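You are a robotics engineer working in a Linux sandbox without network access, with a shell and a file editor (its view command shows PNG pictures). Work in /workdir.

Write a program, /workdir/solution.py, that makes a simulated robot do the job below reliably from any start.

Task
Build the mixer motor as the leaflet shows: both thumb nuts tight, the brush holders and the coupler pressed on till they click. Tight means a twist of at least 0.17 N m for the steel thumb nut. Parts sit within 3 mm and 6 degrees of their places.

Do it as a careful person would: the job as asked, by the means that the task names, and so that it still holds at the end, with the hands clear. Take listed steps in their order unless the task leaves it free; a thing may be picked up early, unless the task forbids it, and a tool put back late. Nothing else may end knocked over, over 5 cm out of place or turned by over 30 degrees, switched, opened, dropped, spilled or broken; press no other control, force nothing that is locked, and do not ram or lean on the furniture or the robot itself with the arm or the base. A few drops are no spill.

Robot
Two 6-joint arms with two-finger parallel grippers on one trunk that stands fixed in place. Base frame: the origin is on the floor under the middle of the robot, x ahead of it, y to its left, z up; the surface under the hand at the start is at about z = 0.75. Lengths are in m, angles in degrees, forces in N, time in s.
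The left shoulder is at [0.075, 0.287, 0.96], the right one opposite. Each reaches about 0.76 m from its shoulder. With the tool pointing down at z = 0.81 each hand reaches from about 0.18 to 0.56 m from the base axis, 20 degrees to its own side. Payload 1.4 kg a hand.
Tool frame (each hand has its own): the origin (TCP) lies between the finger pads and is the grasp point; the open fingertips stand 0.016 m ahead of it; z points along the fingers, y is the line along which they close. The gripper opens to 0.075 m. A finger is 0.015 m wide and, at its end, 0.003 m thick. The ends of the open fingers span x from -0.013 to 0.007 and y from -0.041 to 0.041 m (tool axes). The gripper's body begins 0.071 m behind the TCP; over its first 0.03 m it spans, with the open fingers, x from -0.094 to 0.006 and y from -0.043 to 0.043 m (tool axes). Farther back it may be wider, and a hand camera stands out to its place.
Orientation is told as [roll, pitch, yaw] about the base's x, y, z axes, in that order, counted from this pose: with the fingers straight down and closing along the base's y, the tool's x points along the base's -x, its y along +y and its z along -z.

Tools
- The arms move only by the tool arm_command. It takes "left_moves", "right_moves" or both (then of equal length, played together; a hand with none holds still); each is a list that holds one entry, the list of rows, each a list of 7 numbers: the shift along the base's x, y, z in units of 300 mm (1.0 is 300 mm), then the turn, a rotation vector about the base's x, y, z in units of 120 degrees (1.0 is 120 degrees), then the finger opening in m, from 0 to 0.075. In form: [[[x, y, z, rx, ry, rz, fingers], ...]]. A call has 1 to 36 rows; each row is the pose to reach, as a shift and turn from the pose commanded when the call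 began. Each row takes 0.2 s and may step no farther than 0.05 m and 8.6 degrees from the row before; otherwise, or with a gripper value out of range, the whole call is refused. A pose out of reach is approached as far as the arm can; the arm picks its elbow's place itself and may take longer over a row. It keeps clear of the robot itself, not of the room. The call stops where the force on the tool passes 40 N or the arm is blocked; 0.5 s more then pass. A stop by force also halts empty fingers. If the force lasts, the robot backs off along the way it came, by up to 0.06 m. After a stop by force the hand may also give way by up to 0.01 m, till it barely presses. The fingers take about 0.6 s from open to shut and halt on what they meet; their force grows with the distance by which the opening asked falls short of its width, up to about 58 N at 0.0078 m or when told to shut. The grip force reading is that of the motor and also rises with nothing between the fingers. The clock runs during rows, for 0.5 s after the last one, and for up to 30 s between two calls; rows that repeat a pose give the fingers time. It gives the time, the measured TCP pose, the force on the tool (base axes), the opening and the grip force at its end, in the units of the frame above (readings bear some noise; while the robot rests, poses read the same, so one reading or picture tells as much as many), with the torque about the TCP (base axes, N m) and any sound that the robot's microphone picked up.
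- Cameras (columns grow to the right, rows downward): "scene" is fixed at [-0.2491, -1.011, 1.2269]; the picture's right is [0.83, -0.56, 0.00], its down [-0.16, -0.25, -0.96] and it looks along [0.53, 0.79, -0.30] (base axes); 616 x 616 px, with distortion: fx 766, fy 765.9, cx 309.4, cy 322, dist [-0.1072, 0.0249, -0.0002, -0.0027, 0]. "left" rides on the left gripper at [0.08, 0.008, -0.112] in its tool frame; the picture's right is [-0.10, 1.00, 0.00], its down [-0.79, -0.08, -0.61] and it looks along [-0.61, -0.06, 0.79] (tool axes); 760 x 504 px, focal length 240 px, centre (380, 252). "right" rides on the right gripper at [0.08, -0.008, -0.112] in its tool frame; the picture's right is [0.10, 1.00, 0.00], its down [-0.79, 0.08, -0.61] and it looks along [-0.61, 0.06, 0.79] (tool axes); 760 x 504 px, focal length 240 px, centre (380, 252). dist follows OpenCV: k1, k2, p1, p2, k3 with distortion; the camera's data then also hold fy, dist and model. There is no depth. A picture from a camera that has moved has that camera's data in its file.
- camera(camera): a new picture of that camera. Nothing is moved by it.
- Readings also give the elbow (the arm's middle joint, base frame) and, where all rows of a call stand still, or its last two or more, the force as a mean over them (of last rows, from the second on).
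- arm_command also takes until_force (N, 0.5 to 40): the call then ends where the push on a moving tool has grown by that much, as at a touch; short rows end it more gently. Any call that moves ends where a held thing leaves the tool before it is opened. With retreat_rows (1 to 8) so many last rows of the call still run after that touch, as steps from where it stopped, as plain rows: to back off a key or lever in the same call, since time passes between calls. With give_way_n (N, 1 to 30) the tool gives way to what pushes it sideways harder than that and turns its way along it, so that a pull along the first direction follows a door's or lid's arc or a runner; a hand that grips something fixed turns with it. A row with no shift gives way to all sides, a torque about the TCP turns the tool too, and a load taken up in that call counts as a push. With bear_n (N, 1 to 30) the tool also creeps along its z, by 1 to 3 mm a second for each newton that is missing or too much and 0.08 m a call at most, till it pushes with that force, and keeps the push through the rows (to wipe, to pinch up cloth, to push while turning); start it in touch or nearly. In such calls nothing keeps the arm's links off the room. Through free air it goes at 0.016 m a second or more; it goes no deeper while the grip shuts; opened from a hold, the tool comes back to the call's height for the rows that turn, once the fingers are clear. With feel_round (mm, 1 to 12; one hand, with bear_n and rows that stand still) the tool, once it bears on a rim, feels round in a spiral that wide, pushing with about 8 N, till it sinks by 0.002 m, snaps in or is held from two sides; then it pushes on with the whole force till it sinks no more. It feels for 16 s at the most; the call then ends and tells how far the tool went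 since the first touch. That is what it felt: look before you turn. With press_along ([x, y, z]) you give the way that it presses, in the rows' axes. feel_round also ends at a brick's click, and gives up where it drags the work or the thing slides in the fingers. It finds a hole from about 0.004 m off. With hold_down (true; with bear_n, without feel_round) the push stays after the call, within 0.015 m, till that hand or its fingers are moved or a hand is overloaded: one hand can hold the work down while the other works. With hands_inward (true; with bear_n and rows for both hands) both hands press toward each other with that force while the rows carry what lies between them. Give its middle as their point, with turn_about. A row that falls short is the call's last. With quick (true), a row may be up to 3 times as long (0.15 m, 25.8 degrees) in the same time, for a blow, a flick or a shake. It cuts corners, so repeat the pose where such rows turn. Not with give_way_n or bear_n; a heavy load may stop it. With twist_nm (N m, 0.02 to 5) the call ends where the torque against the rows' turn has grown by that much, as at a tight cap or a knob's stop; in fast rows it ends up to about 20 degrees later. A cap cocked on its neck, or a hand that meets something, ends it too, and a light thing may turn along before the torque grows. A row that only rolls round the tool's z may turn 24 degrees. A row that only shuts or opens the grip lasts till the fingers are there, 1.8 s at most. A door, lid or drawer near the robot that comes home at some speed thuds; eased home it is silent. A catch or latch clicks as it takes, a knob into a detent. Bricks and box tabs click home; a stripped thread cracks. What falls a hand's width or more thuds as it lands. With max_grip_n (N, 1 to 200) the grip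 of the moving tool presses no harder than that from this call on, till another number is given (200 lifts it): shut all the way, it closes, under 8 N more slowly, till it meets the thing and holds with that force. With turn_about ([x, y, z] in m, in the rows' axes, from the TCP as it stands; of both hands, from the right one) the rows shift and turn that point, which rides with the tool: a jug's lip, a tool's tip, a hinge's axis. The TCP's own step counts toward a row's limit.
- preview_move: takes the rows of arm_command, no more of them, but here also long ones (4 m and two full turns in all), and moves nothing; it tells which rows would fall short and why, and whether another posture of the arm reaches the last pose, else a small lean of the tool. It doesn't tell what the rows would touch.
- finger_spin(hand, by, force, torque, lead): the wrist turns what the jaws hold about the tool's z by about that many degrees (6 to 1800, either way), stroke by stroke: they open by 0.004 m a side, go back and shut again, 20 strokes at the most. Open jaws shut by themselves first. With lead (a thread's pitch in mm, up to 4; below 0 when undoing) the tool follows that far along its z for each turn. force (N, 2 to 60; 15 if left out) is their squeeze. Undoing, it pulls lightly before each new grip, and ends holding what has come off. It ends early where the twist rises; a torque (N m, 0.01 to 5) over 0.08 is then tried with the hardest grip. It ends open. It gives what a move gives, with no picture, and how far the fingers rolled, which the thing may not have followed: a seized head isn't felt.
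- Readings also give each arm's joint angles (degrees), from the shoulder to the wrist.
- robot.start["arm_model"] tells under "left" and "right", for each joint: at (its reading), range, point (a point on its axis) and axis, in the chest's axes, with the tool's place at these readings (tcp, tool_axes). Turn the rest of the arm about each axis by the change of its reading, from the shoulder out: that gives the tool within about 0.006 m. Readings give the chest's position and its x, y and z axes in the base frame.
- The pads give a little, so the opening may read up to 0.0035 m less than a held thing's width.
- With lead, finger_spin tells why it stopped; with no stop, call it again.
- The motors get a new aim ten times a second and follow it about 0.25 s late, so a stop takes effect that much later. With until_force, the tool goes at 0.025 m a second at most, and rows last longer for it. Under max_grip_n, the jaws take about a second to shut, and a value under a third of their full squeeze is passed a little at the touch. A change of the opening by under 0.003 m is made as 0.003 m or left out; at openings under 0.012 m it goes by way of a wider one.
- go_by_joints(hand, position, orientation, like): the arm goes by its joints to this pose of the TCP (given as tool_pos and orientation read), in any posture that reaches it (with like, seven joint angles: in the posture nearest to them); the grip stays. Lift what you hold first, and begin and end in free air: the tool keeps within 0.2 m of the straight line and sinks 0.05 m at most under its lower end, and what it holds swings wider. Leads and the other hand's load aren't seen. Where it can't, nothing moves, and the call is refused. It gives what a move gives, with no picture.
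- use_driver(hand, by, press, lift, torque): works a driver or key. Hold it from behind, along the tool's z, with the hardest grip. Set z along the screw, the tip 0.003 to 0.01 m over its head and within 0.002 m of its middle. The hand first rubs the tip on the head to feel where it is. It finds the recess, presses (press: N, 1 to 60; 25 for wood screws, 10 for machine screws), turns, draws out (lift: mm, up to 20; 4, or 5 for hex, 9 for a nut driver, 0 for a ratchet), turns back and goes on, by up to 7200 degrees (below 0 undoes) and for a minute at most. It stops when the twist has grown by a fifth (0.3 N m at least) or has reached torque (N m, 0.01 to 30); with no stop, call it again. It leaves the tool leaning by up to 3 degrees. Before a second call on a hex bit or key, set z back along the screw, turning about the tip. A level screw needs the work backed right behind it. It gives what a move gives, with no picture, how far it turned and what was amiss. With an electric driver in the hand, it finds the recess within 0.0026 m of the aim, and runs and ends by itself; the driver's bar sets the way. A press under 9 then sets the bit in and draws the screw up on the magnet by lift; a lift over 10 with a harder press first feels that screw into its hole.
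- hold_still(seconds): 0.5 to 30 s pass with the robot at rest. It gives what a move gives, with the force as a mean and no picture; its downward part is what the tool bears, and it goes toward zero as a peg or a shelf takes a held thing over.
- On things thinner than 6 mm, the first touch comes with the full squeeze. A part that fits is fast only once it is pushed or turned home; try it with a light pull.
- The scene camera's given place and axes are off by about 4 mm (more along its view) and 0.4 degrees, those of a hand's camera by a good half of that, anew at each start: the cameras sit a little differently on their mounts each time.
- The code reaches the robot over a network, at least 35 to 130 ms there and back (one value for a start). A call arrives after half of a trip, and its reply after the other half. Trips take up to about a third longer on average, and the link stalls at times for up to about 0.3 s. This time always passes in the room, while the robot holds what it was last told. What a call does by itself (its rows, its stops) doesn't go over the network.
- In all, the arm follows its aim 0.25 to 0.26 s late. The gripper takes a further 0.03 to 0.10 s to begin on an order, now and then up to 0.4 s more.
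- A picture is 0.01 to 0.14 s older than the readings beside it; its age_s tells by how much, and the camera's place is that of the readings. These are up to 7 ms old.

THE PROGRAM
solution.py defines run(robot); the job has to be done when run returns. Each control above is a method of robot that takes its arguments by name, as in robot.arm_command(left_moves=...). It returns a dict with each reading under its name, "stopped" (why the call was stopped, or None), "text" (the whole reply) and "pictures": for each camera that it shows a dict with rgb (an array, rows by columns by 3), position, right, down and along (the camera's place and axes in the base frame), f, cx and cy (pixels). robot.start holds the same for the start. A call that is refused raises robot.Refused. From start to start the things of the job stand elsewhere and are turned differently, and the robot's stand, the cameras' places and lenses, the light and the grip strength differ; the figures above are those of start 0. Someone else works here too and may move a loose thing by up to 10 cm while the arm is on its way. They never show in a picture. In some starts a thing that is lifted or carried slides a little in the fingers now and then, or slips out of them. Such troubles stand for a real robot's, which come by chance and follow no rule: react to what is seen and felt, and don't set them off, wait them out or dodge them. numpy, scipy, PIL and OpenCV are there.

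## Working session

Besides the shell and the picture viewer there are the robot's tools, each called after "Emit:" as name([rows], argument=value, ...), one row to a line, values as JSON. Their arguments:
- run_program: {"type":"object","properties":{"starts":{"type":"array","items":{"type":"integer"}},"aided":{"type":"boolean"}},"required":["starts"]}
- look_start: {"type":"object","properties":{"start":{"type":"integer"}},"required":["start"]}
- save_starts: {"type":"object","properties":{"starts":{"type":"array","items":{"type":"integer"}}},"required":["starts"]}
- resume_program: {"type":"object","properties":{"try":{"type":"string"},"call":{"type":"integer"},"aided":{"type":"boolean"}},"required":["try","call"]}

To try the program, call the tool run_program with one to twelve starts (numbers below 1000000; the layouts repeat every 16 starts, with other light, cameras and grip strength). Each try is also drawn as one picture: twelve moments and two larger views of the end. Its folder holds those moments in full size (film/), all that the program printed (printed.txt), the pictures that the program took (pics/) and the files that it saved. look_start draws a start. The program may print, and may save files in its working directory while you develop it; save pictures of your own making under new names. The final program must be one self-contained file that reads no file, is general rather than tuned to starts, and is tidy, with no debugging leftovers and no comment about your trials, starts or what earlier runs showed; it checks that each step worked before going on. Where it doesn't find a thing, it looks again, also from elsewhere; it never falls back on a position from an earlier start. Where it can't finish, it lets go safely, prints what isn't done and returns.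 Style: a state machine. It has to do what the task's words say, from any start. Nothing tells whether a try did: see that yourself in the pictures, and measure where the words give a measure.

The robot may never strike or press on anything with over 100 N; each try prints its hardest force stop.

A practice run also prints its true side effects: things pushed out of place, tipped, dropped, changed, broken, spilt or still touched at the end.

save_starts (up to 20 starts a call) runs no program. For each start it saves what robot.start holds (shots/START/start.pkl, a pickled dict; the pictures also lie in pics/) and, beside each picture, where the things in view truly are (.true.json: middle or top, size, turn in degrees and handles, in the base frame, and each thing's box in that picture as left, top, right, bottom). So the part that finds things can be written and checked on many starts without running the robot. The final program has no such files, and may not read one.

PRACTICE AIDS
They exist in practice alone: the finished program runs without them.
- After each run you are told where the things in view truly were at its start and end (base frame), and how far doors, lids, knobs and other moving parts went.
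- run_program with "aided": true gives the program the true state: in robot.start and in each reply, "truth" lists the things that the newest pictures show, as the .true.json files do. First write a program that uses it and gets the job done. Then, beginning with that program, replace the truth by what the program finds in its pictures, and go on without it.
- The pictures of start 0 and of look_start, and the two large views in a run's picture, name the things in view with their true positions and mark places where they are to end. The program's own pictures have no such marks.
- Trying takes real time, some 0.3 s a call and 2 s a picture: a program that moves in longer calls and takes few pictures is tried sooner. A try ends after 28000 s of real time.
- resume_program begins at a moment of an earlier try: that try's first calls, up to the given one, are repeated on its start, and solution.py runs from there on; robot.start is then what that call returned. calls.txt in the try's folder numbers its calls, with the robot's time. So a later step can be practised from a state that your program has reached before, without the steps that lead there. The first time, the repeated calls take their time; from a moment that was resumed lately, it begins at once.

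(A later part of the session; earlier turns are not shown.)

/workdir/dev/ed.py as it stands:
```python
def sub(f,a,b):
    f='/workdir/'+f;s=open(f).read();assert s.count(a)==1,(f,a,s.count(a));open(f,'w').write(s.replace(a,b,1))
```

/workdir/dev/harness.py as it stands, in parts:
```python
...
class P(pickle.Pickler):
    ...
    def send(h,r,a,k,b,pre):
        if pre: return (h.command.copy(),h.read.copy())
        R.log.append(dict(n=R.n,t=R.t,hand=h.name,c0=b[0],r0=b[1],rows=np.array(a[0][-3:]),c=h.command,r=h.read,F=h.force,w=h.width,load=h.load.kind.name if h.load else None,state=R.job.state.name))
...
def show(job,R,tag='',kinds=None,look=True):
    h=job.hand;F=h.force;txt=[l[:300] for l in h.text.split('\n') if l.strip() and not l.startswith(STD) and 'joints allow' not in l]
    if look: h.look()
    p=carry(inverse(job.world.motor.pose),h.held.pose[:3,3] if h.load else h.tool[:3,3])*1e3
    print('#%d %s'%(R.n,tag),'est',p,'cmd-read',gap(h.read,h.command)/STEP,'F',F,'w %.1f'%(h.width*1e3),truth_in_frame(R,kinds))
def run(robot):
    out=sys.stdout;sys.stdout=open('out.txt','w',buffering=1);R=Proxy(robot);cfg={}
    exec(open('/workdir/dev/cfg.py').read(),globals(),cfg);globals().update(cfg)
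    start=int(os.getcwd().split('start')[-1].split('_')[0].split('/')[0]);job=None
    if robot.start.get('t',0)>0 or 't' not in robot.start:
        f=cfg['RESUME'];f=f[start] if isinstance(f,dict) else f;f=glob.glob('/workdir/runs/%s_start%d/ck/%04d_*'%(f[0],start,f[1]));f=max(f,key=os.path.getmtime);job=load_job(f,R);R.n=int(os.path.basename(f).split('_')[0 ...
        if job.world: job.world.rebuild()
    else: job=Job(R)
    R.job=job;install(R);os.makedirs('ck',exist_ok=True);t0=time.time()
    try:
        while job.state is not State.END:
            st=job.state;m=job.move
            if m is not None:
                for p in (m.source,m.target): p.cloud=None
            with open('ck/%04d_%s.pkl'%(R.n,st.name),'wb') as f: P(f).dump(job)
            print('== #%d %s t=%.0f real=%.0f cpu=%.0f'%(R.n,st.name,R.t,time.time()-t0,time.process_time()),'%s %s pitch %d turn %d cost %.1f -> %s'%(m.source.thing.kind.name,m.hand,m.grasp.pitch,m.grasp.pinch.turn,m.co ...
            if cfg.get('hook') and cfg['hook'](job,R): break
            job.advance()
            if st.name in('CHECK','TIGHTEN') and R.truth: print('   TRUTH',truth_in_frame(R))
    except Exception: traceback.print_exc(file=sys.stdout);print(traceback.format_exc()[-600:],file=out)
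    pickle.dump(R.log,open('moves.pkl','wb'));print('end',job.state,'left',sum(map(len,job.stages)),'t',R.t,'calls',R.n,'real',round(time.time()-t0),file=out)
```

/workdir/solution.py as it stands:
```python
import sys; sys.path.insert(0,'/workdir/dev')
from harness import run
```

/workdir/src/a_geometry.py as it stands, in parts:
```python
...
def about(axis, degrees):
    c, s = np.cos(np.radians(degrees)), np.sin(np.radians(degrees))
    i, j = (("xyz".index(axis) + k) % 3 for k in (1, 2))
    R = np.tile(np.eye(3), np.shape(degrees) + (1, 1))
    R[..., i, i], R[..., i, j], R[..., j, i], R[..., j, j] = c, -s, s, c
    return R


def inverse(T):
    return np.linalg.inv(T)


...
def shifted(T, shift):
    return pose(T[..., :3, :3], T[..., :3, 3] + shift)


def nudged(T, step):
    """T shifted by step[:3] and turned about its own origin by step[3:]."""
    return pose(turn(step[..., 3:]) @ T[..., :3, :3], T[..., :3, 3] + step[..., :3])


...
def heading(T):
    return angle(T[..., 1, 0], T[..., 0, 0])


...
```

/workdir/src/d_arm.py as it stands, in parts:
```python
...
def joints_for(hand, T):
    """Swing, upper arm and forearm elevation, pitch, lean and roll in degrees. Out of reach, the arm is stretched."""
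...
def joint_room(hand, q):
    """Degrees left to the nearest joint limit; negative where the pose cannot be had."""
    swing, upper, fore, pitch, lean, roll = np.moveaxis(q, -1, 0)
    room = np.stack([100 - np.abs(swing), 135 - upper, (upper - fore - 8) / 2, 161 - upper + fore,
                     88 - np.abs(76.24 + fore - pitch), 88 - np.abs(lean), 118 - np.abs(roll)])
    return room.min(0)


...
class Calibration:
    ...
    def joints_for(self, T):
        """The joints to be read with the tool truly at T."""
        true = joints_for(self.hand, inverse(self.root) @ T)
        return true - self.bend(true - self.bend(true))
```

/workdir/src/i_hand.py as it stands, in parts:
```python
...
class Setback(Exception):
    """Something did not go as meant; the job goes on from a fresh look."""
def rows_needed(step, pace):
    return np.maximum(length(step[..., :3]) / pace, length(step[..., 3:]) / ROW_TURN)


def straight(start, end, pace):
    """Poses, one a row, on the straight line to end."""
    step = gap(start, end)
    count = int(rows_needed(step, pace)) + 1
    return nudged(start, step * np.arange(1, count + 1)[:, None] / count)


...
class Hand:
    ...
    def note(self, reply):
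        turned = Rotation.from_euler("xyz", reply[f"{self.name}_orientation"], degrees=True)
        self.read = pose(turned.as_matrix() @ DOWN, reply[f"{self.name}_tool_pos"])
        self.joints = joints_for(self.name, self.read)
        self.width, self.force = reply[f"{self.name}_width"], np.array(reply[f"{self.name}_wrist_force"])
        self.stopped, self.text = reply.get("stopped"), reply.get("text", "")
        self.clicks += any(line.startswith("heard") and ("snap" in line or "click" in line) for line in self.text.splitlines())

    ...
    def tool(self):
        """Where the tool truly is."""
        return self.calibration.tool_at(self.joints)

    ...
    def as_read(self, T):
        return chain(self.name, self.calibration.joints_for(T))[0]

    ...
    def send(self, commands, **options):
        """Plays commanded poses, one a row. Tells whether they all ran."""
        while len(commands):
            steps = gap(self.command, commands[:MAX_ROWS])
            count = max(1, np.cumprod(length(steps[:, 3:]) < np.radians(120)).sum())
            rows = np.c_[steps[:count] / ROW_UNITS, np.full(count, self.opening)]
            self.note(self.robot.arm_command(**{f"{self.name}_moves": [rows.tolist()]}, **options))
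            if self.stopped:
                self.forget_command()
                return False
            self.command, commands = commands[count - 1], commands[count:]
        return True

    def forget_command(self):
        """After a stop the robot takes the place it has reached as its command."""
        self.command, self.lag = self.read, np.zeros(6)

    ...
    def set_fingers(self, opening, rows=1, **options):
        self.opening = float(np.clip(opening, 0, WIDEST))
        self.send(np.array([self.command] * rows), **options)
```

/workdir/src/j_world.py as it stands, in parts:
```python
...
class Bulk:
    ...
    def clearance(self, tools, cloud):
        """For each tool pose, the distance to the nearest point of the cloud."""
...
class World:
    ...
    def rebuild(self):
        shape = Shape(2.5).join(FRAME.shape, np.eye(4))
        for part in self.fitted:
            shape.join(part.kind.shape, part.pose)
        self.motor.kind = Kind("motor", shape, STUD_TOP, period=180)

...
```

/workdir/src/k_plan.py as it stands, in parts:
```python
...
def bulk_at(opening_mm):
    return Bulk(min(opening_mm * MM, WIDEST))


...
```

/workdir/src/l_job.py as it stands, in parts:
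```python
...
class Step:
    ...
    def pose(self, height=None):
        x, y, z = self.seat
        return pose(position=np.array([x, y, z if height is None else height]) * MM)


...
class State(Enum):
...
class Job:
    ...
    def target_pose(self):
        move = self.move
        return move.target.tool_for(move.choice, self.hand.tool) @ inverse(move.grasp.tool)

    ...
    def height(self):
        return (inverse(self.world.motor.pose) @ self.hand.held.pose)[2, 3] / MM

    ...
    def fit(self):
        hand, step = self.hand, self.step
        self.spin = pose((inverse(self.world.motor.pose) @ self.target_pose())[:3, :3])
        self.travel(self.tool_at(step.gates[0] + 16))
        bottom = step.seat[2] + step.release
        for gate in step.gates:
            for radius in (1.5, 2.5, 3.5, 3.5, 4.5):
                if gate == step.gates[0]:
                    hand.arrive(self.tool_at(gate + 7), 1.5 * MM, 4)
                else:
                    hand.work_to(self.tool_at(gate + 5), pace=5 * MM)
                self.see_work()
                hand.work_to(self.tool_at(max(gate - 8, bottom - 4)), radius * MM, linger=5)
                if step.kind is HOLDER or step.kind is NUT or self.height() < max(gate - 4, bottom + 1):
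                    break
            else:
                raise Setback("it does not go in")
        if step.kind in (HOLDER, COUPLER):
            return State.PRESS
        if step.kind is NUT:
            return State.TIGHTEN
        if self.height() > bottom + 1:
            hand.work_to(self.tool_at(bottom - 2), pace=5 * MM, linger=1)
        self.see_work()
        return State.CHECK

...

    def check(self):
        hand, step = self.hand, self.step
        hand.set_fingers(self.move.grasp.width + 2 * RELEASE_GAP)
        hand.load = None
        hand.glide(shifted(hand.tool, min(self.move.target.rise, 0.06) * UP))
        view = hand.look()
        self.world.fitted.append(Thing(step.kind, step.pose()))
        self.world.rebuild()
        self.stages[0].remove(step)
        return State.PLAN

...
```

```bash
cd /workdir; cut -c1-330 runs/021_start13/out.txt
```

```text
resumed /workdir/runs/019_start13/ck/0324_TIGHTEN.pkl
== #324 TIGHTEN t=0 real=0 cpu=0 
   #325 load match 0.78 shift [ 0.26  0.02  0.15  0.   -0.45 -0.  ] truth-est [-0.85 -0.39  0.31]
   #325 motor match 0.51 shift [-0.08 -0.95  0.07 -0.48 -0.09 -0.18] part at [-40.57  -0.43 105.71]  nut (40.2 0.2 z0 106.0) t0 y146
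#325 at stud est [-40.57  -0.43 105.71] cmd-read [ 0.66  0.61 -2.71  0.27 -0.06  0.2 ] F [ 4.3 -1.6  2.1] w 23.4 frame [0.419, 0.102] -96.0 t0: nut (40.2 0.2 z0 106.0) t0 y146
[{'name': 'steel thumb nut', 'centre': [0.415, 0.062, 0.863], 'size': [0.025, 0.025, 0.014], 'yaw': 50.0, 'tilt': 0, 'foot_top_z': [0.856, 0.87]}, {'name': 'steel thumb nut', 'centre': [0.509, -0.142, 0.757], 'size': [0.025, 0.025, 0.014], 'yaw': -73.0, 'tilt': 0, 'foot_top_z': [0.75, 0.764]}]
[  6.  11.  16.  21.  26.  26.  25.  24.  24.  23.  23.  22.  21.  21.  20.  20.  19.  19.  18.  18.  18.  17.  17.  17.  17.  17.  17.  18.  18.  18.  19.  19.  20.  20.  21.  21.  22.  22.  23.
  24.  24.  25.  26.  26.  22.  17.  12.   7.   1.  -4.  -9. -15. -20. -25. -31. -36. -42. -48. -53. -59. -60. -54. -49. -43. -37. -32. -26. -21. -16. -10.  -5.   0.] [14. 10.  7.  3. -0. -2. -4. -4. -6. -5. -2. -0.  2.  3.  4.  5.  6.  6.  6.  6.  6.  5.  6.  7. 10. 13. 16. 18. 21. 23. 25. 27. 28. 29. 30. 30. 30. 30. 30. 29. 28
  7.  6.  5.  6.  6.  6.  6.  6.  5.  4.  3.  2. -0. -2. -5. -6. -4. -4. -2. -0.  3.  7. 10.]
range -70.0 -230.0
now -163.81259860019873
#327 stroke 0 yaw -229 tq [-0.01, -0.01, 0.05] est [-39.67  -0.39 105.59] cmd-read [-1.08 -1.01  4.05 -0.3  -0.25 -0.51] F [ 4.4 -2.6 -1. ] w 23.4 frame [0.419, 0.102] -96.0 t0: nut (40.2 0.2 z0 106.0) t0 y82
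   #328 fingers 35.0 -> 35.3 0.0
   back [ 1.96  1.36 -1.1  -0.27 -0.3   0.28] [ 3.  -2.   0.3]
   #331 fingers 16.0 -> 23.8 49.2
#334 stroke 1 yaw -230 tq [0.06, 0.29, 0.05] est [-40.03  -1.27 109.52] cmd-read [-1.78 -0.6   0.34 -0.27  0.25 -0.4 ] F [ 4.2 -1.5  1. ] w 23.8 frame [0.419, 0.102] -96.0 t0: nut (40.2 0.2 z0 105.0) t0 y-77
   #335 fingers 35.0 -> 34.7 0.1
   back [ 1.17  1.46 -2.51 -0.08 -0.25  0.28] [ 4.4 -2.8  1. ]
   #338 fingers 16.0 -> 23.4 49.2
#341 stroke 2 yaw -230 tq [-0.06, 0.05, 0.04] est [-39.39  -1.05 108.66] cmd-read [-1.68 -1.32  0.24 -0.16  0.09 -0.4 ] F [-1.1  0.4 -0.1] w 23.4 frame [0.419, 0.102] -96.0 t0: nut (40.2 0.2 z0 105.0) t0 y123
   #342 fingers 35.0 -> 34.7 0.0
   back [ 0.77  1.06 -2.11 -0.07 -0.25  0.38] [ 3.3 -2.2  0.2]
   #345 fingers 16.0 -> 23.1 49.5
#348 stroke 3 yaw -230 tq [0.04, 0.24, 0.03] est [-40.63   0.08 108.67] cmd-read [-0.48 -0.22  0.24 -0.05 -0.08 -0.3 ] F [ 2.9 -2.   1.1] w 23.1 frame [0.419, 0.102] -96.0 t0: nut (40.2 0.2 z0 104.0) t0 y-36
   #349 fingers 35.0 -> 35.3 0.1
   back [ 0.66  0.55 -2.13 -0.05 -0.34  0.38] [ 1.3 -1.7 -0.1]
   #352 fingers 16.0 -> 23.8 49.6
#355 stroke 4 yaw -229 tq [-0.15, 0.0, 0.08] est [-40.6   -0.32 107.76] cmd-read [-0.89 -0.14  0.13 -0.27 -0.11 -0.5 ] F [ 0.3  1.3 -0.6] w 23.8 frame [0.419, 0.102] -96.0 t0: nut (40.2 0.2 z0 104.0) t0 y166
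   #356 fingers 35.0 -> 34.7 0.0
   back [ 0.76  1.05 -2.32 -0.15 -0.37  0.28] [-0.2  0.1  0.6]
   #359 fingers 16.0 -> 23.8 41.1
#362 stroke 5 yaw -230 tq [-0.04, 0.06, 0.03] est [-40.34  -0.34 108.05] cmd-read [-0.89 -0.44 -0.17 -0.16  0.09 -0.3 ] F [ 2.  -0.2 -0.1] w 23.8 frame [0.419, 0.102] -96.0 t0: nut (40.2 0.2 z0 103.0) t0 y7
   #363 fingers 35.0 -> 34.7 0.0
   back [ 0.58  1.12 -2.2  -0.23 -0.09 -0.02] [ 3.  -3.   0.1]
   #366 fingers 16.0 -> 23.4 49.7
#369 stroke 6 yaw -230 tq [-0.02, 0.14, 0.05] est [-39.95  -1.01 106.66] cmd-read [-1.59 -0.76  0.23 -0.16  0.09 -0.3 ] F [ 2.6 -1.6  0.4] w 23.4 frame [0.419, 0.102] -96.0 t0: nut (40.2 0.2 z0 103.0) t0 y-153
   #370 fingers 35.0 -> 35.3 0.1
   back [-0.22  0.63 -2.33  0.   -0.13  0.19] [ 4.5 -3.3 -0.1]
   #373 fingers 16.0 -> 23.4 49.4
#376 stroke 7 yaw -230 tq [-0.06, -0.01, 0.06] est [-39.46  -0.74 106.87] cmd-read [-1.39 -1.26  0.03 -0.24  0.03 -0.3 ] F [-2.6  3.8  0.7] w 23.4 frame [0.419, 0.102] -96.0 t0: nut (40.2 0.2 z0 103.0) t0 y49
   #377 fingers 35.0 -> 35.3 0.0
   back [ 0.34  0.74 -1.93 -0.22 -0.49  0.17] [-0.5  0.5  0.8]
   #380 fingers 16.0 -> 23.8 41.1
#383 stroke 8 yaw -230 tq [-0.13, 0.06, 0.04] est [-40.23  -0.45 106.85] cmd-read [-0.99 -0.56  0.03 -0.07  0.14 -0.3 ] F [ 2.3 -0.2 -0.1] w 23.8 frame [0.419, 0.102] -96.0 t0: nut (40.2 0.2 z0 102.0) t0 y-110
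   #384 fingers 35.0 -> 34.7 0.0
   back [ 0.8   0.7  -2.22 -0.03 -0.04  0.09] [ 3.7 -2.2  0.6]
   #387 fingers 16.0 -> 23.4 50.2
#390 stroke 9 yaw -230 tq [0.14, 0.26, 0.03] est [-39.96  -1.05 107.64] cmd-read [-1.59 -0.78 -1.77 -0.13  0.22 -0.5 ] F [ 2.8 -3.3  2.2] w 23.4 frame [0.419, 0.102] -96.0 t0: nut (40.2 0.2 z0 102.0) t0 y88
   #391 fingers 35.0 -> 35.3 0.0
   back [ 1.64  0.73 -1.93 -0.3  -0.61  0.07] [-3.7  2.8 -0.6]
   #394 fingers 16.0 -> 23.4 49.1
#397 stroke 10 yaw -230 tq [-0.03, 0.18, 0.06] est [-41.04   0.   105.55] cmd-read [-0.49  0.22  0.33 -0.1   0.   -0.2 ] F [-0.2  0.9 -0.7] w 23.4 frame [0.419, 0.102] -96.0 t0: nut (40.2 0.2 z0 101.0) t0 y-68
   #398 fingers 35.0 -> 35.3 0.2
   back [ 0.56  0.6  -1.31 -0.37 -0.32  0.27] [-1.1  0.3  0.4]
   #401 fingers 16.0 -> 23.8 49.6
#404 stroke 11 yaw -230 tq [-0.06, 0.17, 0.03] est [-40.27  -0.69 104.63] cmd-read [-1.19 -0.39  0.23 -0.35  0.2  -0.3 ] F [ 2.5 -0.5  0.7] w 23.8 frame [0.419, 0.102] -96.0 t0: nut (40.2 0.2 z0 101.0) t0 y133
   #405 fingers 35.0 -> 34.7 0.1
   back [ 1.26  0.32 -2.44 -0.12 -0.46  0.38] [ 2.2 -1.5  0.1]
   #408 fingers 16.0 -> 23.4 49.3
#411 stroke 12 yaw -230 tq [-0.22, -0.09, 0.06] est [-40.33  -0.58 104.84] cmd-read [-1.09 -0.39  0.03 -0.21  0.17 -0.2 ] F [-2.   2.1 -0.1] w 23.4 frame [0.419, 0.102] -96.0 t0: nut (40.2 0.2 z0 100.0) t0 y-27
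   #412 fingers 35.0 -> 34.7 0.0
   back [ 1.35  0.69 -1.65 -0.   -0.54  0.18] [1.1 0.1 0.3]
   #415 fingers 16.0 -> 23.4 49.6
#418 stroke 13 yaw -230 tq [-0.18, -0.21, 0.03] est [-40.38  -0.51 103.13] cmd-read [-1.   -0.31  0.72 -0.27  0.25 -0.3 ] F [-1.2  3.2  0.2] w 23.4 frame [0.419, 0.102] -96.0 t0: nut (40.2 0.2 z0 100.0) t0 y174
   #419 fingers 35.0 -> 35.3 0.0
   back [ 0.87  1.09 -2.51 -0.27 -0.3   0.18] [ 2.1 -1.9 -0.2]
   #422 fingers 16.0 -> 23.8 49.2
   #423 arm_command {'twist_nm': 0.2} stopped in row 9 (left hand): the torque grew by the amount asked; the commanded pose is now the measured one ['stopped in row 9 (left hand): the torque grew by the amount asked; the commanded pose is now the measured one']
#424 stroke 14 yaw -124 tq [-0.1, 0.1, -0.02] est [-40.45   0.39 104.33] cmd-read [0. 0. 0. 0. 0. 0.] F [0.5 0.5 0.2] w 23.1 frame [0.419, 0.102] -96.0 t0: nut (40.2 0.2 z0 100.0) t0 y130
t: 677.6
left_tool_pos: [0.4148, 0.0583, 0.8748]
left_orientation: [1.1, -0.6, -41.3]
left_wrist_force: [0.5, 0.5, 0.2]
left_torque: [-0.1, 0.1, -0.02]
left_width: 0.0231
left_finger_force: 47.5
left_joint angles: [35.3, 48.9, 0.0, 59.0, 71.4, 91.1, -6.0]
left_elbow: [0.2389, 0.174, 1.134]
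right_tool_pos: [0.235, -0.4577, 0.9993]
right_orientation: [-2.9, -2.0, -26.6]
right_wrist_force: [-0.2, -1.4, 0.2]
right_torque: [0.01, -0.01, 0.0]
right_width: 0.0238
right_finger_force: 0.1
right_joint angles: [-38.1, -1.0, 0.0, 100.9, 77.5, 92.5, -11.5]
right_elbow: [0.0716, -0.3099, 1.224]
left joints allow a turn about the tool's z of: [110.0, -120.0]
chest position: [-0.0001, 0.0001, 0.9599]
chest axes: [[1.0, 0.0, 0.0], [0.0, 1.0, 0.0], [0.0, 0.0, 1.0]]
stopped in row 9 (left hand): the torque grew by the amount asked; the commanded pose is now the measured one
   #425 hold_still {'seconds': 0.5} None []
hold [-0.02, 0.02, -0.05] -124.28486239789333
more [0.08, -0.03, 0.05] -124.48490150079749 None
   #427 hold_still {'seconds': 0.5} None []
hold [0.01, 0.04, 0.05] -124.48490153708946
more [0.05, -0.04, 0.06] -125.58560819929113 None
   #429 hold_still {'seconds': 0.5} None []
hold [-0.02, 0.06, 0.12] -125.68518674236753
more [0.0, -0.05, 0.27] -126.98485179563204 None
   #431 hold_still {'seconds': 0.5} None []
hold [0.02, 0.03, 0.14] -127.08551832921785
more [0.0, -0.03, 0.15] -128.28578662734517 None
#433 end est [-40.93   0.29 104.62] cmd-read [-0.1  0.5 -0.4  0.   0.  -2. ] F [ 2.3 -2.3 -0.2] w 23.1 frame [0.419, 0.102] -96.0 t0: nut (40.2 0.2 z0 100.0) t0 y127
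```

```bash
cd /workdir/dev; python3 - <<'E'
from ed import sub
sub('dev/harness.py',"f=f[start] if isinstance(f,dict) else f;f=glob","f=f[start] if isinstance(f,dict) else f;later=f[2:];f=glob")
sub('dev/harness.py',"        if job.world: job.world.rebuild()\n","""        if job.world: job.world.rebuild()
        if later:
            R.n=later[0]
            for h in job.hands.values(): h.note(robot.start);h.forget_command()
""")
E
cat > cfg.py <<'E'
RESUME={13:('019',324,424)}
def hook(job,R):
    if job.state.name=='TIGHTEN':
        h=job.hand
        step=job.step;M=job.world.motor.pose;G=job.move.grasp.tool
        def yaw(): return heading(inverse(M)@h.tool@inverse(G))
        for k in range(26):
            c=nudged(h.command,np.r_[0,0,0,0,0,-np.radians(1.5)])
            h.send(np.array([c]*2));tq=R.last[h.name+'_torque'][2];r=R.hold_still(seconds=0.5);h.note(r)
            print('more',tq,r[h.name+'_torque'][2],'yaw %.1f lead %.1f'%(yaw(),gap(h.read,h.command)[5]/STEP[5]),h.force,h.stopped)
            if k%3==2: show(job,R,'',[NUT])
            if 'crack' in h.text: break
    return job.state.name in('TIGHTEN','FIND')
E
```

```text
(no output)
```

Emit:
resume_program(try="021_start13", call=424, aided=true)

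```text
start 13: the program ran to its end; ended at 731 s after 60 calls; force stops 0; side effects: mx nut0 is still touched; picture: runs/022_start13/film.png
truly, at the start (base frame, m): motor frame middle [0.419, 0.102, 0.804], turned -96.0 degrees; ball bearing middle [0.259, 0.059, 0.755], turned 102.0 degrees; ball bearing middle [0.313, 0.04, 0.755], turned -39.0 degrees; long brass pillar middle [0.51, 0.135, 0.769], turned 95.0 degrees; short blue pillar middle [0.326, 0.25, 0.76], turned -145.0 degrees; long brass pillar middle [0.504, 0.049, 0.769], turned 107.0 degrees; short blue pillar middle [0.495, -0.328, 0.76], turned -175.0 degrees; stator middle [0.208, 0.166, 0.766], turned -143.0 degrees; armature middle [0.375, -0.057, 0.811], turned -110.0 degrees; bearing bridge middle [0.384, 0.269, 0.756], turned -93.0 degrees; cooling fan middle [0.304, 0.326, 0.759], turned -160.0 degrees; brush holder middle [0.393, -0.268, 0.758], turned 15.0 degrees; steel thumb nut middle [0.233, -0.128, 0.757], turned 45.0 degrees; brush holder middle [0.249, -0.288, 0.758], turned -100.0 degrees; steel thumb nut middle [0.509, -0.142, 0.757], turned -73.0 degrees; black coupler middle [0.296, 0.125, 0.759], turned -178.0 degrees
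truly, at the end (base frame, m): motor frame middle [0.419, 0.102, 0.804], turned -96.0 degrees; ball bearing middle [0.419, 0.103, 0.774], turned 88.0 degrees; ball bearing middle [0.313, 0.04, 0.755], turned -39.0 degrees; long brass pillar middle [0.424, 0.141, 0.783], turned 89.0 degrees; short blue pillar middle [0.424, 0.141, 0.832], turned -139.0 degrees; short blue pillar middle [0.415, 0.063, 0.832], turned 168.0 degrees; stator middle [0.419, 0.102, 0.812], turned -95.0 degrees; armature middle [0.419, 0.103, 0.829], turned -87.0 degrees; bearing bridge middle [0.42, 0.103, 0.848], turned 84.0 degrees; cooling fan middle [0.304, 0.326, 0.759], turned -160.0 degrees; brush holder middle [0.391, 0.105, 0.782], turned 85.0 degrees; steel thumb nut middle [0.415, 0.062, 0.857], turned 8.0 degrees; brush holder middle [0.447, 0.099, 0.783], turned -95.0 degrees; steel thumb nut middle [0.509, -0.142, 0.757], turned -73.0 degrees; black coupler middle [0.296, 0.125, 0.759], turned -178.0 degrees; peg board middle [0.445, -0.125, 0.761], turned -90.0 degrees
end State.TIGHTEN left 5 t 731.3 calls 484 real 114
```

```bash
cd /workdir; grep -v hold_still runs/022_start13/out.txt | cut -c1-230
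```

```text
resumed /workdir/runs/019_start13/ck/0324_TIGHTEN.pkl
== #424 TIGHTEN t=0 real=0 cpu=1 
more 0.04 0.04 yaw -124.7 lead -1.3 [ 0.9 -1.1 -0.1] None
more 0.08 0.13 yaw -125.8 lead -1.7 [-1.4  0.7 -0.5] None
more 0.14 0.17 yaw -127.2 lead -1.8 [ 1.5 -1.5  0.7] None
#431  est [-41.41   0.12 104.92] cmd-read [-0.1   0.4  -0.1   0.14  0.   -1.8 ] F [ 1.5 -1.5  0.7] w 23.1 frame [0.419, 0.102] -96.0 t0: nut (40.2 0.2 z0 100.0) t0 y128
more 0.15 0.16 yaw -128.5 lead -2.0 [ 0.5 -0.8  1. ] None
more 0.15 0.19 yaw -129.8 lead -2.2 [ 0.6 -0.1 -0.3] None
more 0.22 0.16 yaw -131.3 lead -2.2 [ 0.4 -0.9  0.7] None
#438  est [-41.52   0.33 104.83] cmd-read [ 0.    0.5  -0.1   0.05 -0.22 -2.2 ] F [ 0.4 -0.9  0.7] w 23.1 frame [0.419, 0.102] -96.0 t0: nut (40.2 0.2 z0 100.0) t0 y124
more 0.21 0.17 yaw -132.8 lead -2.2 [-1.6  1.7  0.6] None
more 0.24 0.17 yaw -134.3 lead -2.2 [-1.8  0.   0.1] None
more 0.22 0.2 yaw -135.5 lead -2.5 [-0.2 -0.8  1.3] None
#445  est [-41.51   0.48 104.71] cmd-read [ 0.1   0.5  -0.1   0.06 -0.08 -2.5 ] F [-0.2 -0.8  1.3] w 23.1 frame [0.419, 0.102] -96.0 t0: nut (40.2 0.2 z0 100.0) t0 y121
more 0.23 0.21 yaw -136.9 lead -2.6 [-0.9  0.2  1.1] None
more 0.23 0.23 yaw -138.3 lead -2.7 [-0.5 -0.2  0.2] None
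more 0.24 0.26 yaw -139.7 lead -2.8 [-1.9 -1.2  0. ] None
#452  est [-41.44   0.44 104.71] cmd-read [ 0.    0.4  -0.2   0.22  0.02 -2.8 ] F [-1.9 -1.2  0. ] w 23.1 frame [0.419, 0.102] -96.0 t0: nut (40.2 0.2 z0 100.0) t0 y117
more 0.33 0.27 yaw -141.2 lead -2.8 [-0.2 -1.5  0.3] None
more 0.28 0.24 yaw -142.6 lead -2.9 [-1.4  0.2 -0.4] None
more 0.32 0.27 yaw -144.0 lead -3.0 [ 0.2 -1.3  1.8] None
#459  est [-41.62   0.31 104.71] cmd-read [-0.2   0.6  -0.3   0.22  0.   -3.  ] F [ 0.2 -1.3  1.8] w 23.1 frame [0.419, 0.102] -96.0 t0: nut (40.2 0.2 z0 100.0) t0 y113
more 0.31 0.27 yaw -145.4 lead -3.1 [-0.1 -0.6  0.5] None
more 0.39 0.31 yaw -146.7 lead -3.3 [ 0.1 -0.7  0.9] None
more 0.33 0.39 yaw -148.4 lead -3.1 [ 0.4 -1.4  0.7] None
#466  est [-41.61   0.41 104.71] cmd-read [-0.2   0.6  -0.4   0.22 -0.01 -3.1 ] F [ 0.4 -1.4  0.7] w 23.4 frame [0.419, 0.102] -96.0 t0: nut (40.2 0.2 z0 100.0) t0 y110
more 0.37 0.37 yaw -149.7 lead -3.3 [ 1.3 -0.4  0.5] None
more 0.39 0.31 yaw -151.1 lead -3.4 [ 1.  -1.5  0.5] None
more 0.4 0.36 yaw -152.5 lead -3.5 [-0.1 -0.8  0.9] None
#473  est [-41.51   0.62 104.72] cmd-read [-0.1   0.5  -0.5   0.22 -0.03 -3.5 ] F [-0.1 -0.8  0.9] w 23.4 frame [0.419, 0.102] -96.0 t0: nut (40.2 0.2 z0 100.0) t0 y107
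more 0.39 0.38 yaw -153.9 lead -3.6 [0.  0.1 1.5] None
more 0.41 0.33 yaw -155.3 lead -3.7 [-0.3 -1.3  0.1] None
more 0.42 0.33 yaw -157.1 lead -3.4 [ 0.3 -0.8  0.4] None
#480  est [-41.45   0.72 104.7 ] cmd-read [ 0.    0.4  -0.6   0.51  0.44 -3.4 ] F [ 0.3 -0.8  0.4] w 23.4 frame [0.419, 0.102] -96.0 t0: nut (40.2 0.2 z0 100.0) t0 y105
more 0.33 0.33 yaw -158.7 lead -3.3 [ 0.6 -0.3  1.1] None
more 0.38 0.31 yaw -160.1 lead -3.4 [-0.9 -0.2  0.7] None
```

```bash
cd /workdir/dev
python3 - <<'E'
from ed import sub
sub('src/l_job.py','''        self.spin = pose((inverse(self.world.motor.pose) @ self.target_pose())[:3, :3])
''','''        self.spin = pose((inverse(self.world.motor.pose) @ self.target_pose())[:3, :3])
        if step.kind is NUT:
            self.spin = pose(about("z", self.stroke()[0]))
''')
sub('src/l_job.py','''    def check(self):
''','''    def round_stud(self, yaws):
        return self.world.motor.pose @ self.step.pose() @ pose(about("z", yaws)) @ self.move.grasp.tool

    def stroke(self):
        """The angles of the longest clockwise turn that the hand has room for round a stud."""
        yaws = -np.arange(0, 720, 4.0)
        tools, cloud = self.round_stud(yaws), self.world.cloud()
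        room = bulk_at(35).clearance(tools, cloud[cloud[:, 2] > BENCH + STUD_TOP * MM])
        free = (joint_room(self.hand.name, joints_for(self.hand.name, tools)) > 10) & (room > 4 * MM)
        return max((part[1:] for part in np.split(yaws, np.flatnonzero(~free))), key=len)[::2]

    def tighten(self):
        hand, yaws = self.hand, self.stroke()
        lift = hand.lag[2]

        def wind(angles, rise, **options):
            return hand.send(shifted(hand.as_read(self.round_stud(angles)), np.multiply.outer(rise, UP)), **options)

        rise = self.height() * MM - self.step.seat[2] * MM
        for turned in np.arange(0, 3600, yaws[0] - yaws[-1]):
            press = 4 * MM * (yaws[1:] > yaws[-3])
            if not wind(yaws[1:], rise + lift - press, twist_nm=0.2):
                for _ in range(8):
                    hand.send(np.array([nudged(hand.command, np.r_[0, 0, 0, 0, 0, -5] * STEP)] * 4))
                    print('twist', hand.twist)
                    if hand.twist > 0.31:
                        return State.CHECK
            rise = 0
            hand.set_fingers(35 * MM)
            wind(yaws[::-1], lift)
            lift += 0.5 * gap(hand.tool, self.round_stud(yaws[0]))[2]
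            print('lift', lift, gap(hand.tool, self.round_stud(yaws[0])) / STEP)
            hand.set_fingers(16 * MM)
        raise Setback("the nut does not tighten")

    def check(self):
''')
sub('src/i_hand.py','''        self.stopped, self.text''','''        self.twist = reply[f"{self.name}_torque"][2]
        self.stopped, self.text''')
E
cat > cfg.py <<'E'
RESUME={13:('019',317)}
def hook(job,R): return job.state.name in('FIND',)
E
```

```text
(no output)
```

Emit:
resume_program(try="019_start13", call=317, aided=true)

```text
start 13: the program ran to its end; ended at 486 s after 5 calls; force stops 0; side effects: mx nut0 is still touched; picture: runs/023_start13/film.png
truly, at the start (base frame, m): motor frame middle [0.419, 0.102, 0.804], turned -96.0 degrees; ball bearing middle [0.259, 0.059, 0.755], turned 102.0 degrees; ball bearing middle [0.313, 0.04, 0.755], turned -39.0 degrees; long brass pillar middle [0.51, 0.135, 0.769], turned 95.0 degrees; short blue pillar middle [0.326, 0.25, 0.76], turned -145.0 degrees; long brass pillar middle [0.504, 0.049, 0.769], turned 107.0 degrees; short blue pillar middle [0.495, -0.328, 0.76], turned -175.0 degrees; stator middle [0.208, 0.166, 0.766], turned -143.0 degrees; armature middle [0.375, -0.057, 0.811], turned -110.0 degrees; bearing bridge middle [0.384, 0.269, 0.756], turned -93.0 degrees; cooling fan middle [0.304, 0.326, 0.759], turned -160.0 degrees; brush holder middle [0.393, -0.268, 0.758], turned 15.0 degrees; steel thumb nut middle [0.233, -0.128, 0.757], turned 45.0 degrees; brush holder middle [0.249, -0.288, 0.758], turned -100.0 degrees; steel thumb nut middle [0.509, -0.142, 0.757], turned -73.0 degrees; black coupler middle [0.296, 0.125, 0.759], turned -178.0 degrees
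truly, at the end (base frame, m): motor frame middle [0.419, 0.102, 0.804], turned -96.0 degrees; ball bearing middle [0.419, 0.103, 0.774], turned 87.0 degrees; ball bearing middle [0.313, 0.04, 0.755], turned -39.0 degrees; long brass pillar middle [0.424, 0.142, 0.783], turned 89.0 degrees; short blue pillar middle [0.423, 0.142, 0.832], turned -139.0 degrees; long brass pillar middle [0.415, 0.062, 0.783], turned 150.0 degrees; short blue pillar middle [0.415, 0.063, 0.832], turned 167.0 degrees; stator middle [0.419, 0.103, 0.812], turned -96.0 degrees; armature middle [0.419, 0.103, 0.829], turned -87.0 degrees; bearing bridge middle [0.419, 0.102, 0.848], turned 85.0 degrees; cooling fan middle [0.304, 0.326, 0.759], turned -160.0 degrees; brush holder middle [0.391, 0.105, 0.782], turned 85.0 degrees; steel thumb nut middle [0.415, 0.063, 0.863], turned 143.0 degrees; brush holder middle [0.447, 0.1, 0.783], turned -95.0 degrees; steel thumb nut middle [0.509, -0.142, 0.757], turned -73.0 degrees; black coupler middle [0.296, 0.125, 0.759], turned -178.0 degrees
  File "/workdir/src/i_hand.py", line 81, in send
    self.note(self.robot.arm_command(**{f"{self.name}_moves": [rows.tolist()]}, **options))
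              ~~~~~~~~~~~~~~~~~~~~~~^^^^^^^^^^^^^^^^^^^^^^^^^^^^^^^^^^^^^^^^^^^^^^^^^^^^^^
  File "/workdir/dev/harness.py", line 12, in call
    r=getattr(s.r,name)(**k);s.n+=1;s.last=r;s.t=r.get('t',s.t)
           ~~~~~~~~~~~~^^
Refused: row 1 steps farther than a row can; nothing moved

end State.TIGHTEN left 5 t 486.1 calls 321 real 12
```

```bash
cd /workdir; grep -v "fingers [13]" runs/023_start13/out.txt | cut -c1-230
```

```text
resumed /workdir/runs/019_start13/ck/0317_FIT.pkl
== #317 FIT t=0 real=0 cpu=1 
   #319 arrive miss [ 0.02  0.49 -0.5   0.04  0.17  0.14]
   #320 load match 0.77 shift [-0.02 -0.06  0.04 -0.01 -0.24 -0.  ] truth-est [-0.84 -0.9   1.01]
   #320 motor match 0.48 shift [ 0.11  1.96 -0.08  0.13  0.2   0.24] part at [-42.28   0.37 115.62]  nut (41.3 -0.7 z0 116.0) t1 y-124
   #321 work (0.0015,) at [-40.14  -0.8  105.86] miss [-0.57  0.19 -5.86  0.11  0.6  -0.02] F [-1.   1.3  1.1]
== #321 TIGHTEN t=486 real=12 cpu=1 
Traceback (most recent call last):
  File "/workdir/dev/harness.py", line 97, in run
    job.advance()
    ~~~~~~~~~~~^^
  File "/workdir/src/l_job.py", line 82, in advance
    self.state = getattr(self, self.state.name.lower())()
                 ~~~~~~~~~~~~~~~~~~~~~~~~~~~~~~~~~~~~~~^^
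  File "/workdir/src/l_job.py", line 277, in tighten
    if not wind(yaws[1:], rise + lift - press, twist_nm=0.2):
           ~~~~^^^^^^^^^^^^^^^^^^^^^^^^^^^^^^^^^^^^^^^^^^^^^
  File "/workdir/src/l_job.py", line 272, in wind
    return hand.send(shifted(hand.as_read(self.round_stud(angles)), np.multiply.outer(rise, UP)), **options)
           ~~~~~~~~~^^^^^^^^^^^^^^^^^^^^^^^^^^^^^^^^^^^^^^^^^^^^^^^^^^^^^^^^^^^^^^^^^^^^^^^^^^^^^^^^^^^^^^^^
  File "/workdir/dev/harness.py", line 42, in g
    b=after(self,None,a,k,None,True);r=f(self,*a,**k);after(self,r,a,k,b,False);return r
                                       ~^^^^^^^^^^^^^
  File "/workdir/src/i_hand.py", line 81, in send
    self.note(self.robot.arm_command(**{f"{self.name}_moves": [rows.tolist()]}, **options))
              ~~~~~~~~~~~~~~~~~~~~~~^^^^^^^^^^^^^^^^^^^^^^^^^^^^^^^^^^^^^^^^^^^^^^^^^^^^^^
  File "/workdir/dev/harness.py", line 12, in call
    r=getattr(s.r,name)(**k);s.n+=1;s.last=r;s.t=r.get('t',s.t)
Refused: row 1 steps farther than a row can; nothing moved
```

```bash
cd /workdir/dev; python3 - <<'E'
from ed import sub
sub('src/i_hand.py','''        while len(commands):
''','''        commands = np.vstack([straight(a, b, 0.049) for a, b in zip([self.command, *commands], commands)])
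        while len(commands):
''')
sub('src/i_hand.py',"count = int(rows_needed(step, pace)) + 1","count = int(rows_needed(step, pace) * 0.999) + 1")
sub('src/l_job.py',"yaws = -np.arange(0, 720, 4.0)","yaws = -np.arange(0, 720, 3.4)")
E
```

```text
(no output)
```

Emit:
resume_program(try="019_start13", call=317, aided=true)

```text
start 13: the program ran to its end; ended at 1380 s after 637 calls; force stops 0; side effects: none; picture: runs/024_start13/film.png
truly, at the start (base frame, m): motor frame middle [0.419, 0.102, 0.804], turned -96.0 degrees; ball bearing middle [0.259, 0.059, 0.755], turned 102.0 degrees; ball bearing middle [0.313, 0.04, 0.755], turned -39.0 degrees; long brass pillar middle [0.51, 0.135, 0.769], turned 95.0 degrees; short blue pillar middle [0.326, 0.25, 0.76], turned -145.0 degrees; long brass pillar middle [0.504, 0.049, 0.769], turned 107.0 degrees; short blue pillar middle [0.495, -0.328, 0.76], turned -175.0 degrees; stator middle [0.208, 0.166, 0.766], turned -143.0 degrees; armature middle [0.375, -0.057, 0.811], turned -110.0 degrees; bearing bridge middle [0.384, 0.269, 0.756], turned -93.0 degrees; cooling fan middle [0.304, 0.326, 0.759], turned -160.0 degrees; brush holder middle [0.393, -0.268, 0.758], turned 15.0 degrees; steel thumb nut middle [0.233, -0.128, 0.757], turned 45.0 degrees; brush holder middle [0.249, -0.288, 0.758], turned -100.0 degrees; steel thumb nut middle [0.509, -0.142, 0.757], turned -73.0 degrees; black coupler middle [0.296, 0.125, 0.759], turned -178.0 degrees
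truly, at the end (base frame, m): motor frame middle [0.42, 0.102, 0.804], turned -96.0 degrees; ball bearing middle [0.42, 0.103, 0.774], turned 86.0 degrees; ball bearing middle [0.419, 0.103, 0.855], turned -100.0 degrees; long brass pillar middle [0.425, 0.141, 0.783], turned 89.0 degrees; short blue pillar middle [0.425, 0.142, 0.832], turned -140.0 degrees; short blue pillar middle [0.415, 0.062, 0.832], turned 166.0 degrees; stator middle [0.42, 0.103, 0.812], turned -96.0 degrees; armature middle [0.42, 0.102, 0.829], turned -88.0 degrees; bearing bridge middle [0.42, 0.102, 0.848], turned 83.0 degrees; cooling fan middle [0.419, 0.102, 0.869], turned -153.0 degrees; brush holder middle [0.392, 0.105, 0.782], turned 84.0 degrees; steel thumb nut middle [0.416, 0.062, 0.857], turned 107.0 degrees; brush holder middle [0.448, 0.099, 0.783], turned -96.0 degrees; steel thumb nut middle [0.424, 0.142, 0.857], turned -24.0 degrees; black coupler middle [0.42, 0.102, 0.888], turned 159.0 degrees; leaflet middle [0.654, 0.178, 0.917], turned -90.0 degrees
end State.END left 0 t 1380.1 calls 954 real 1370
```

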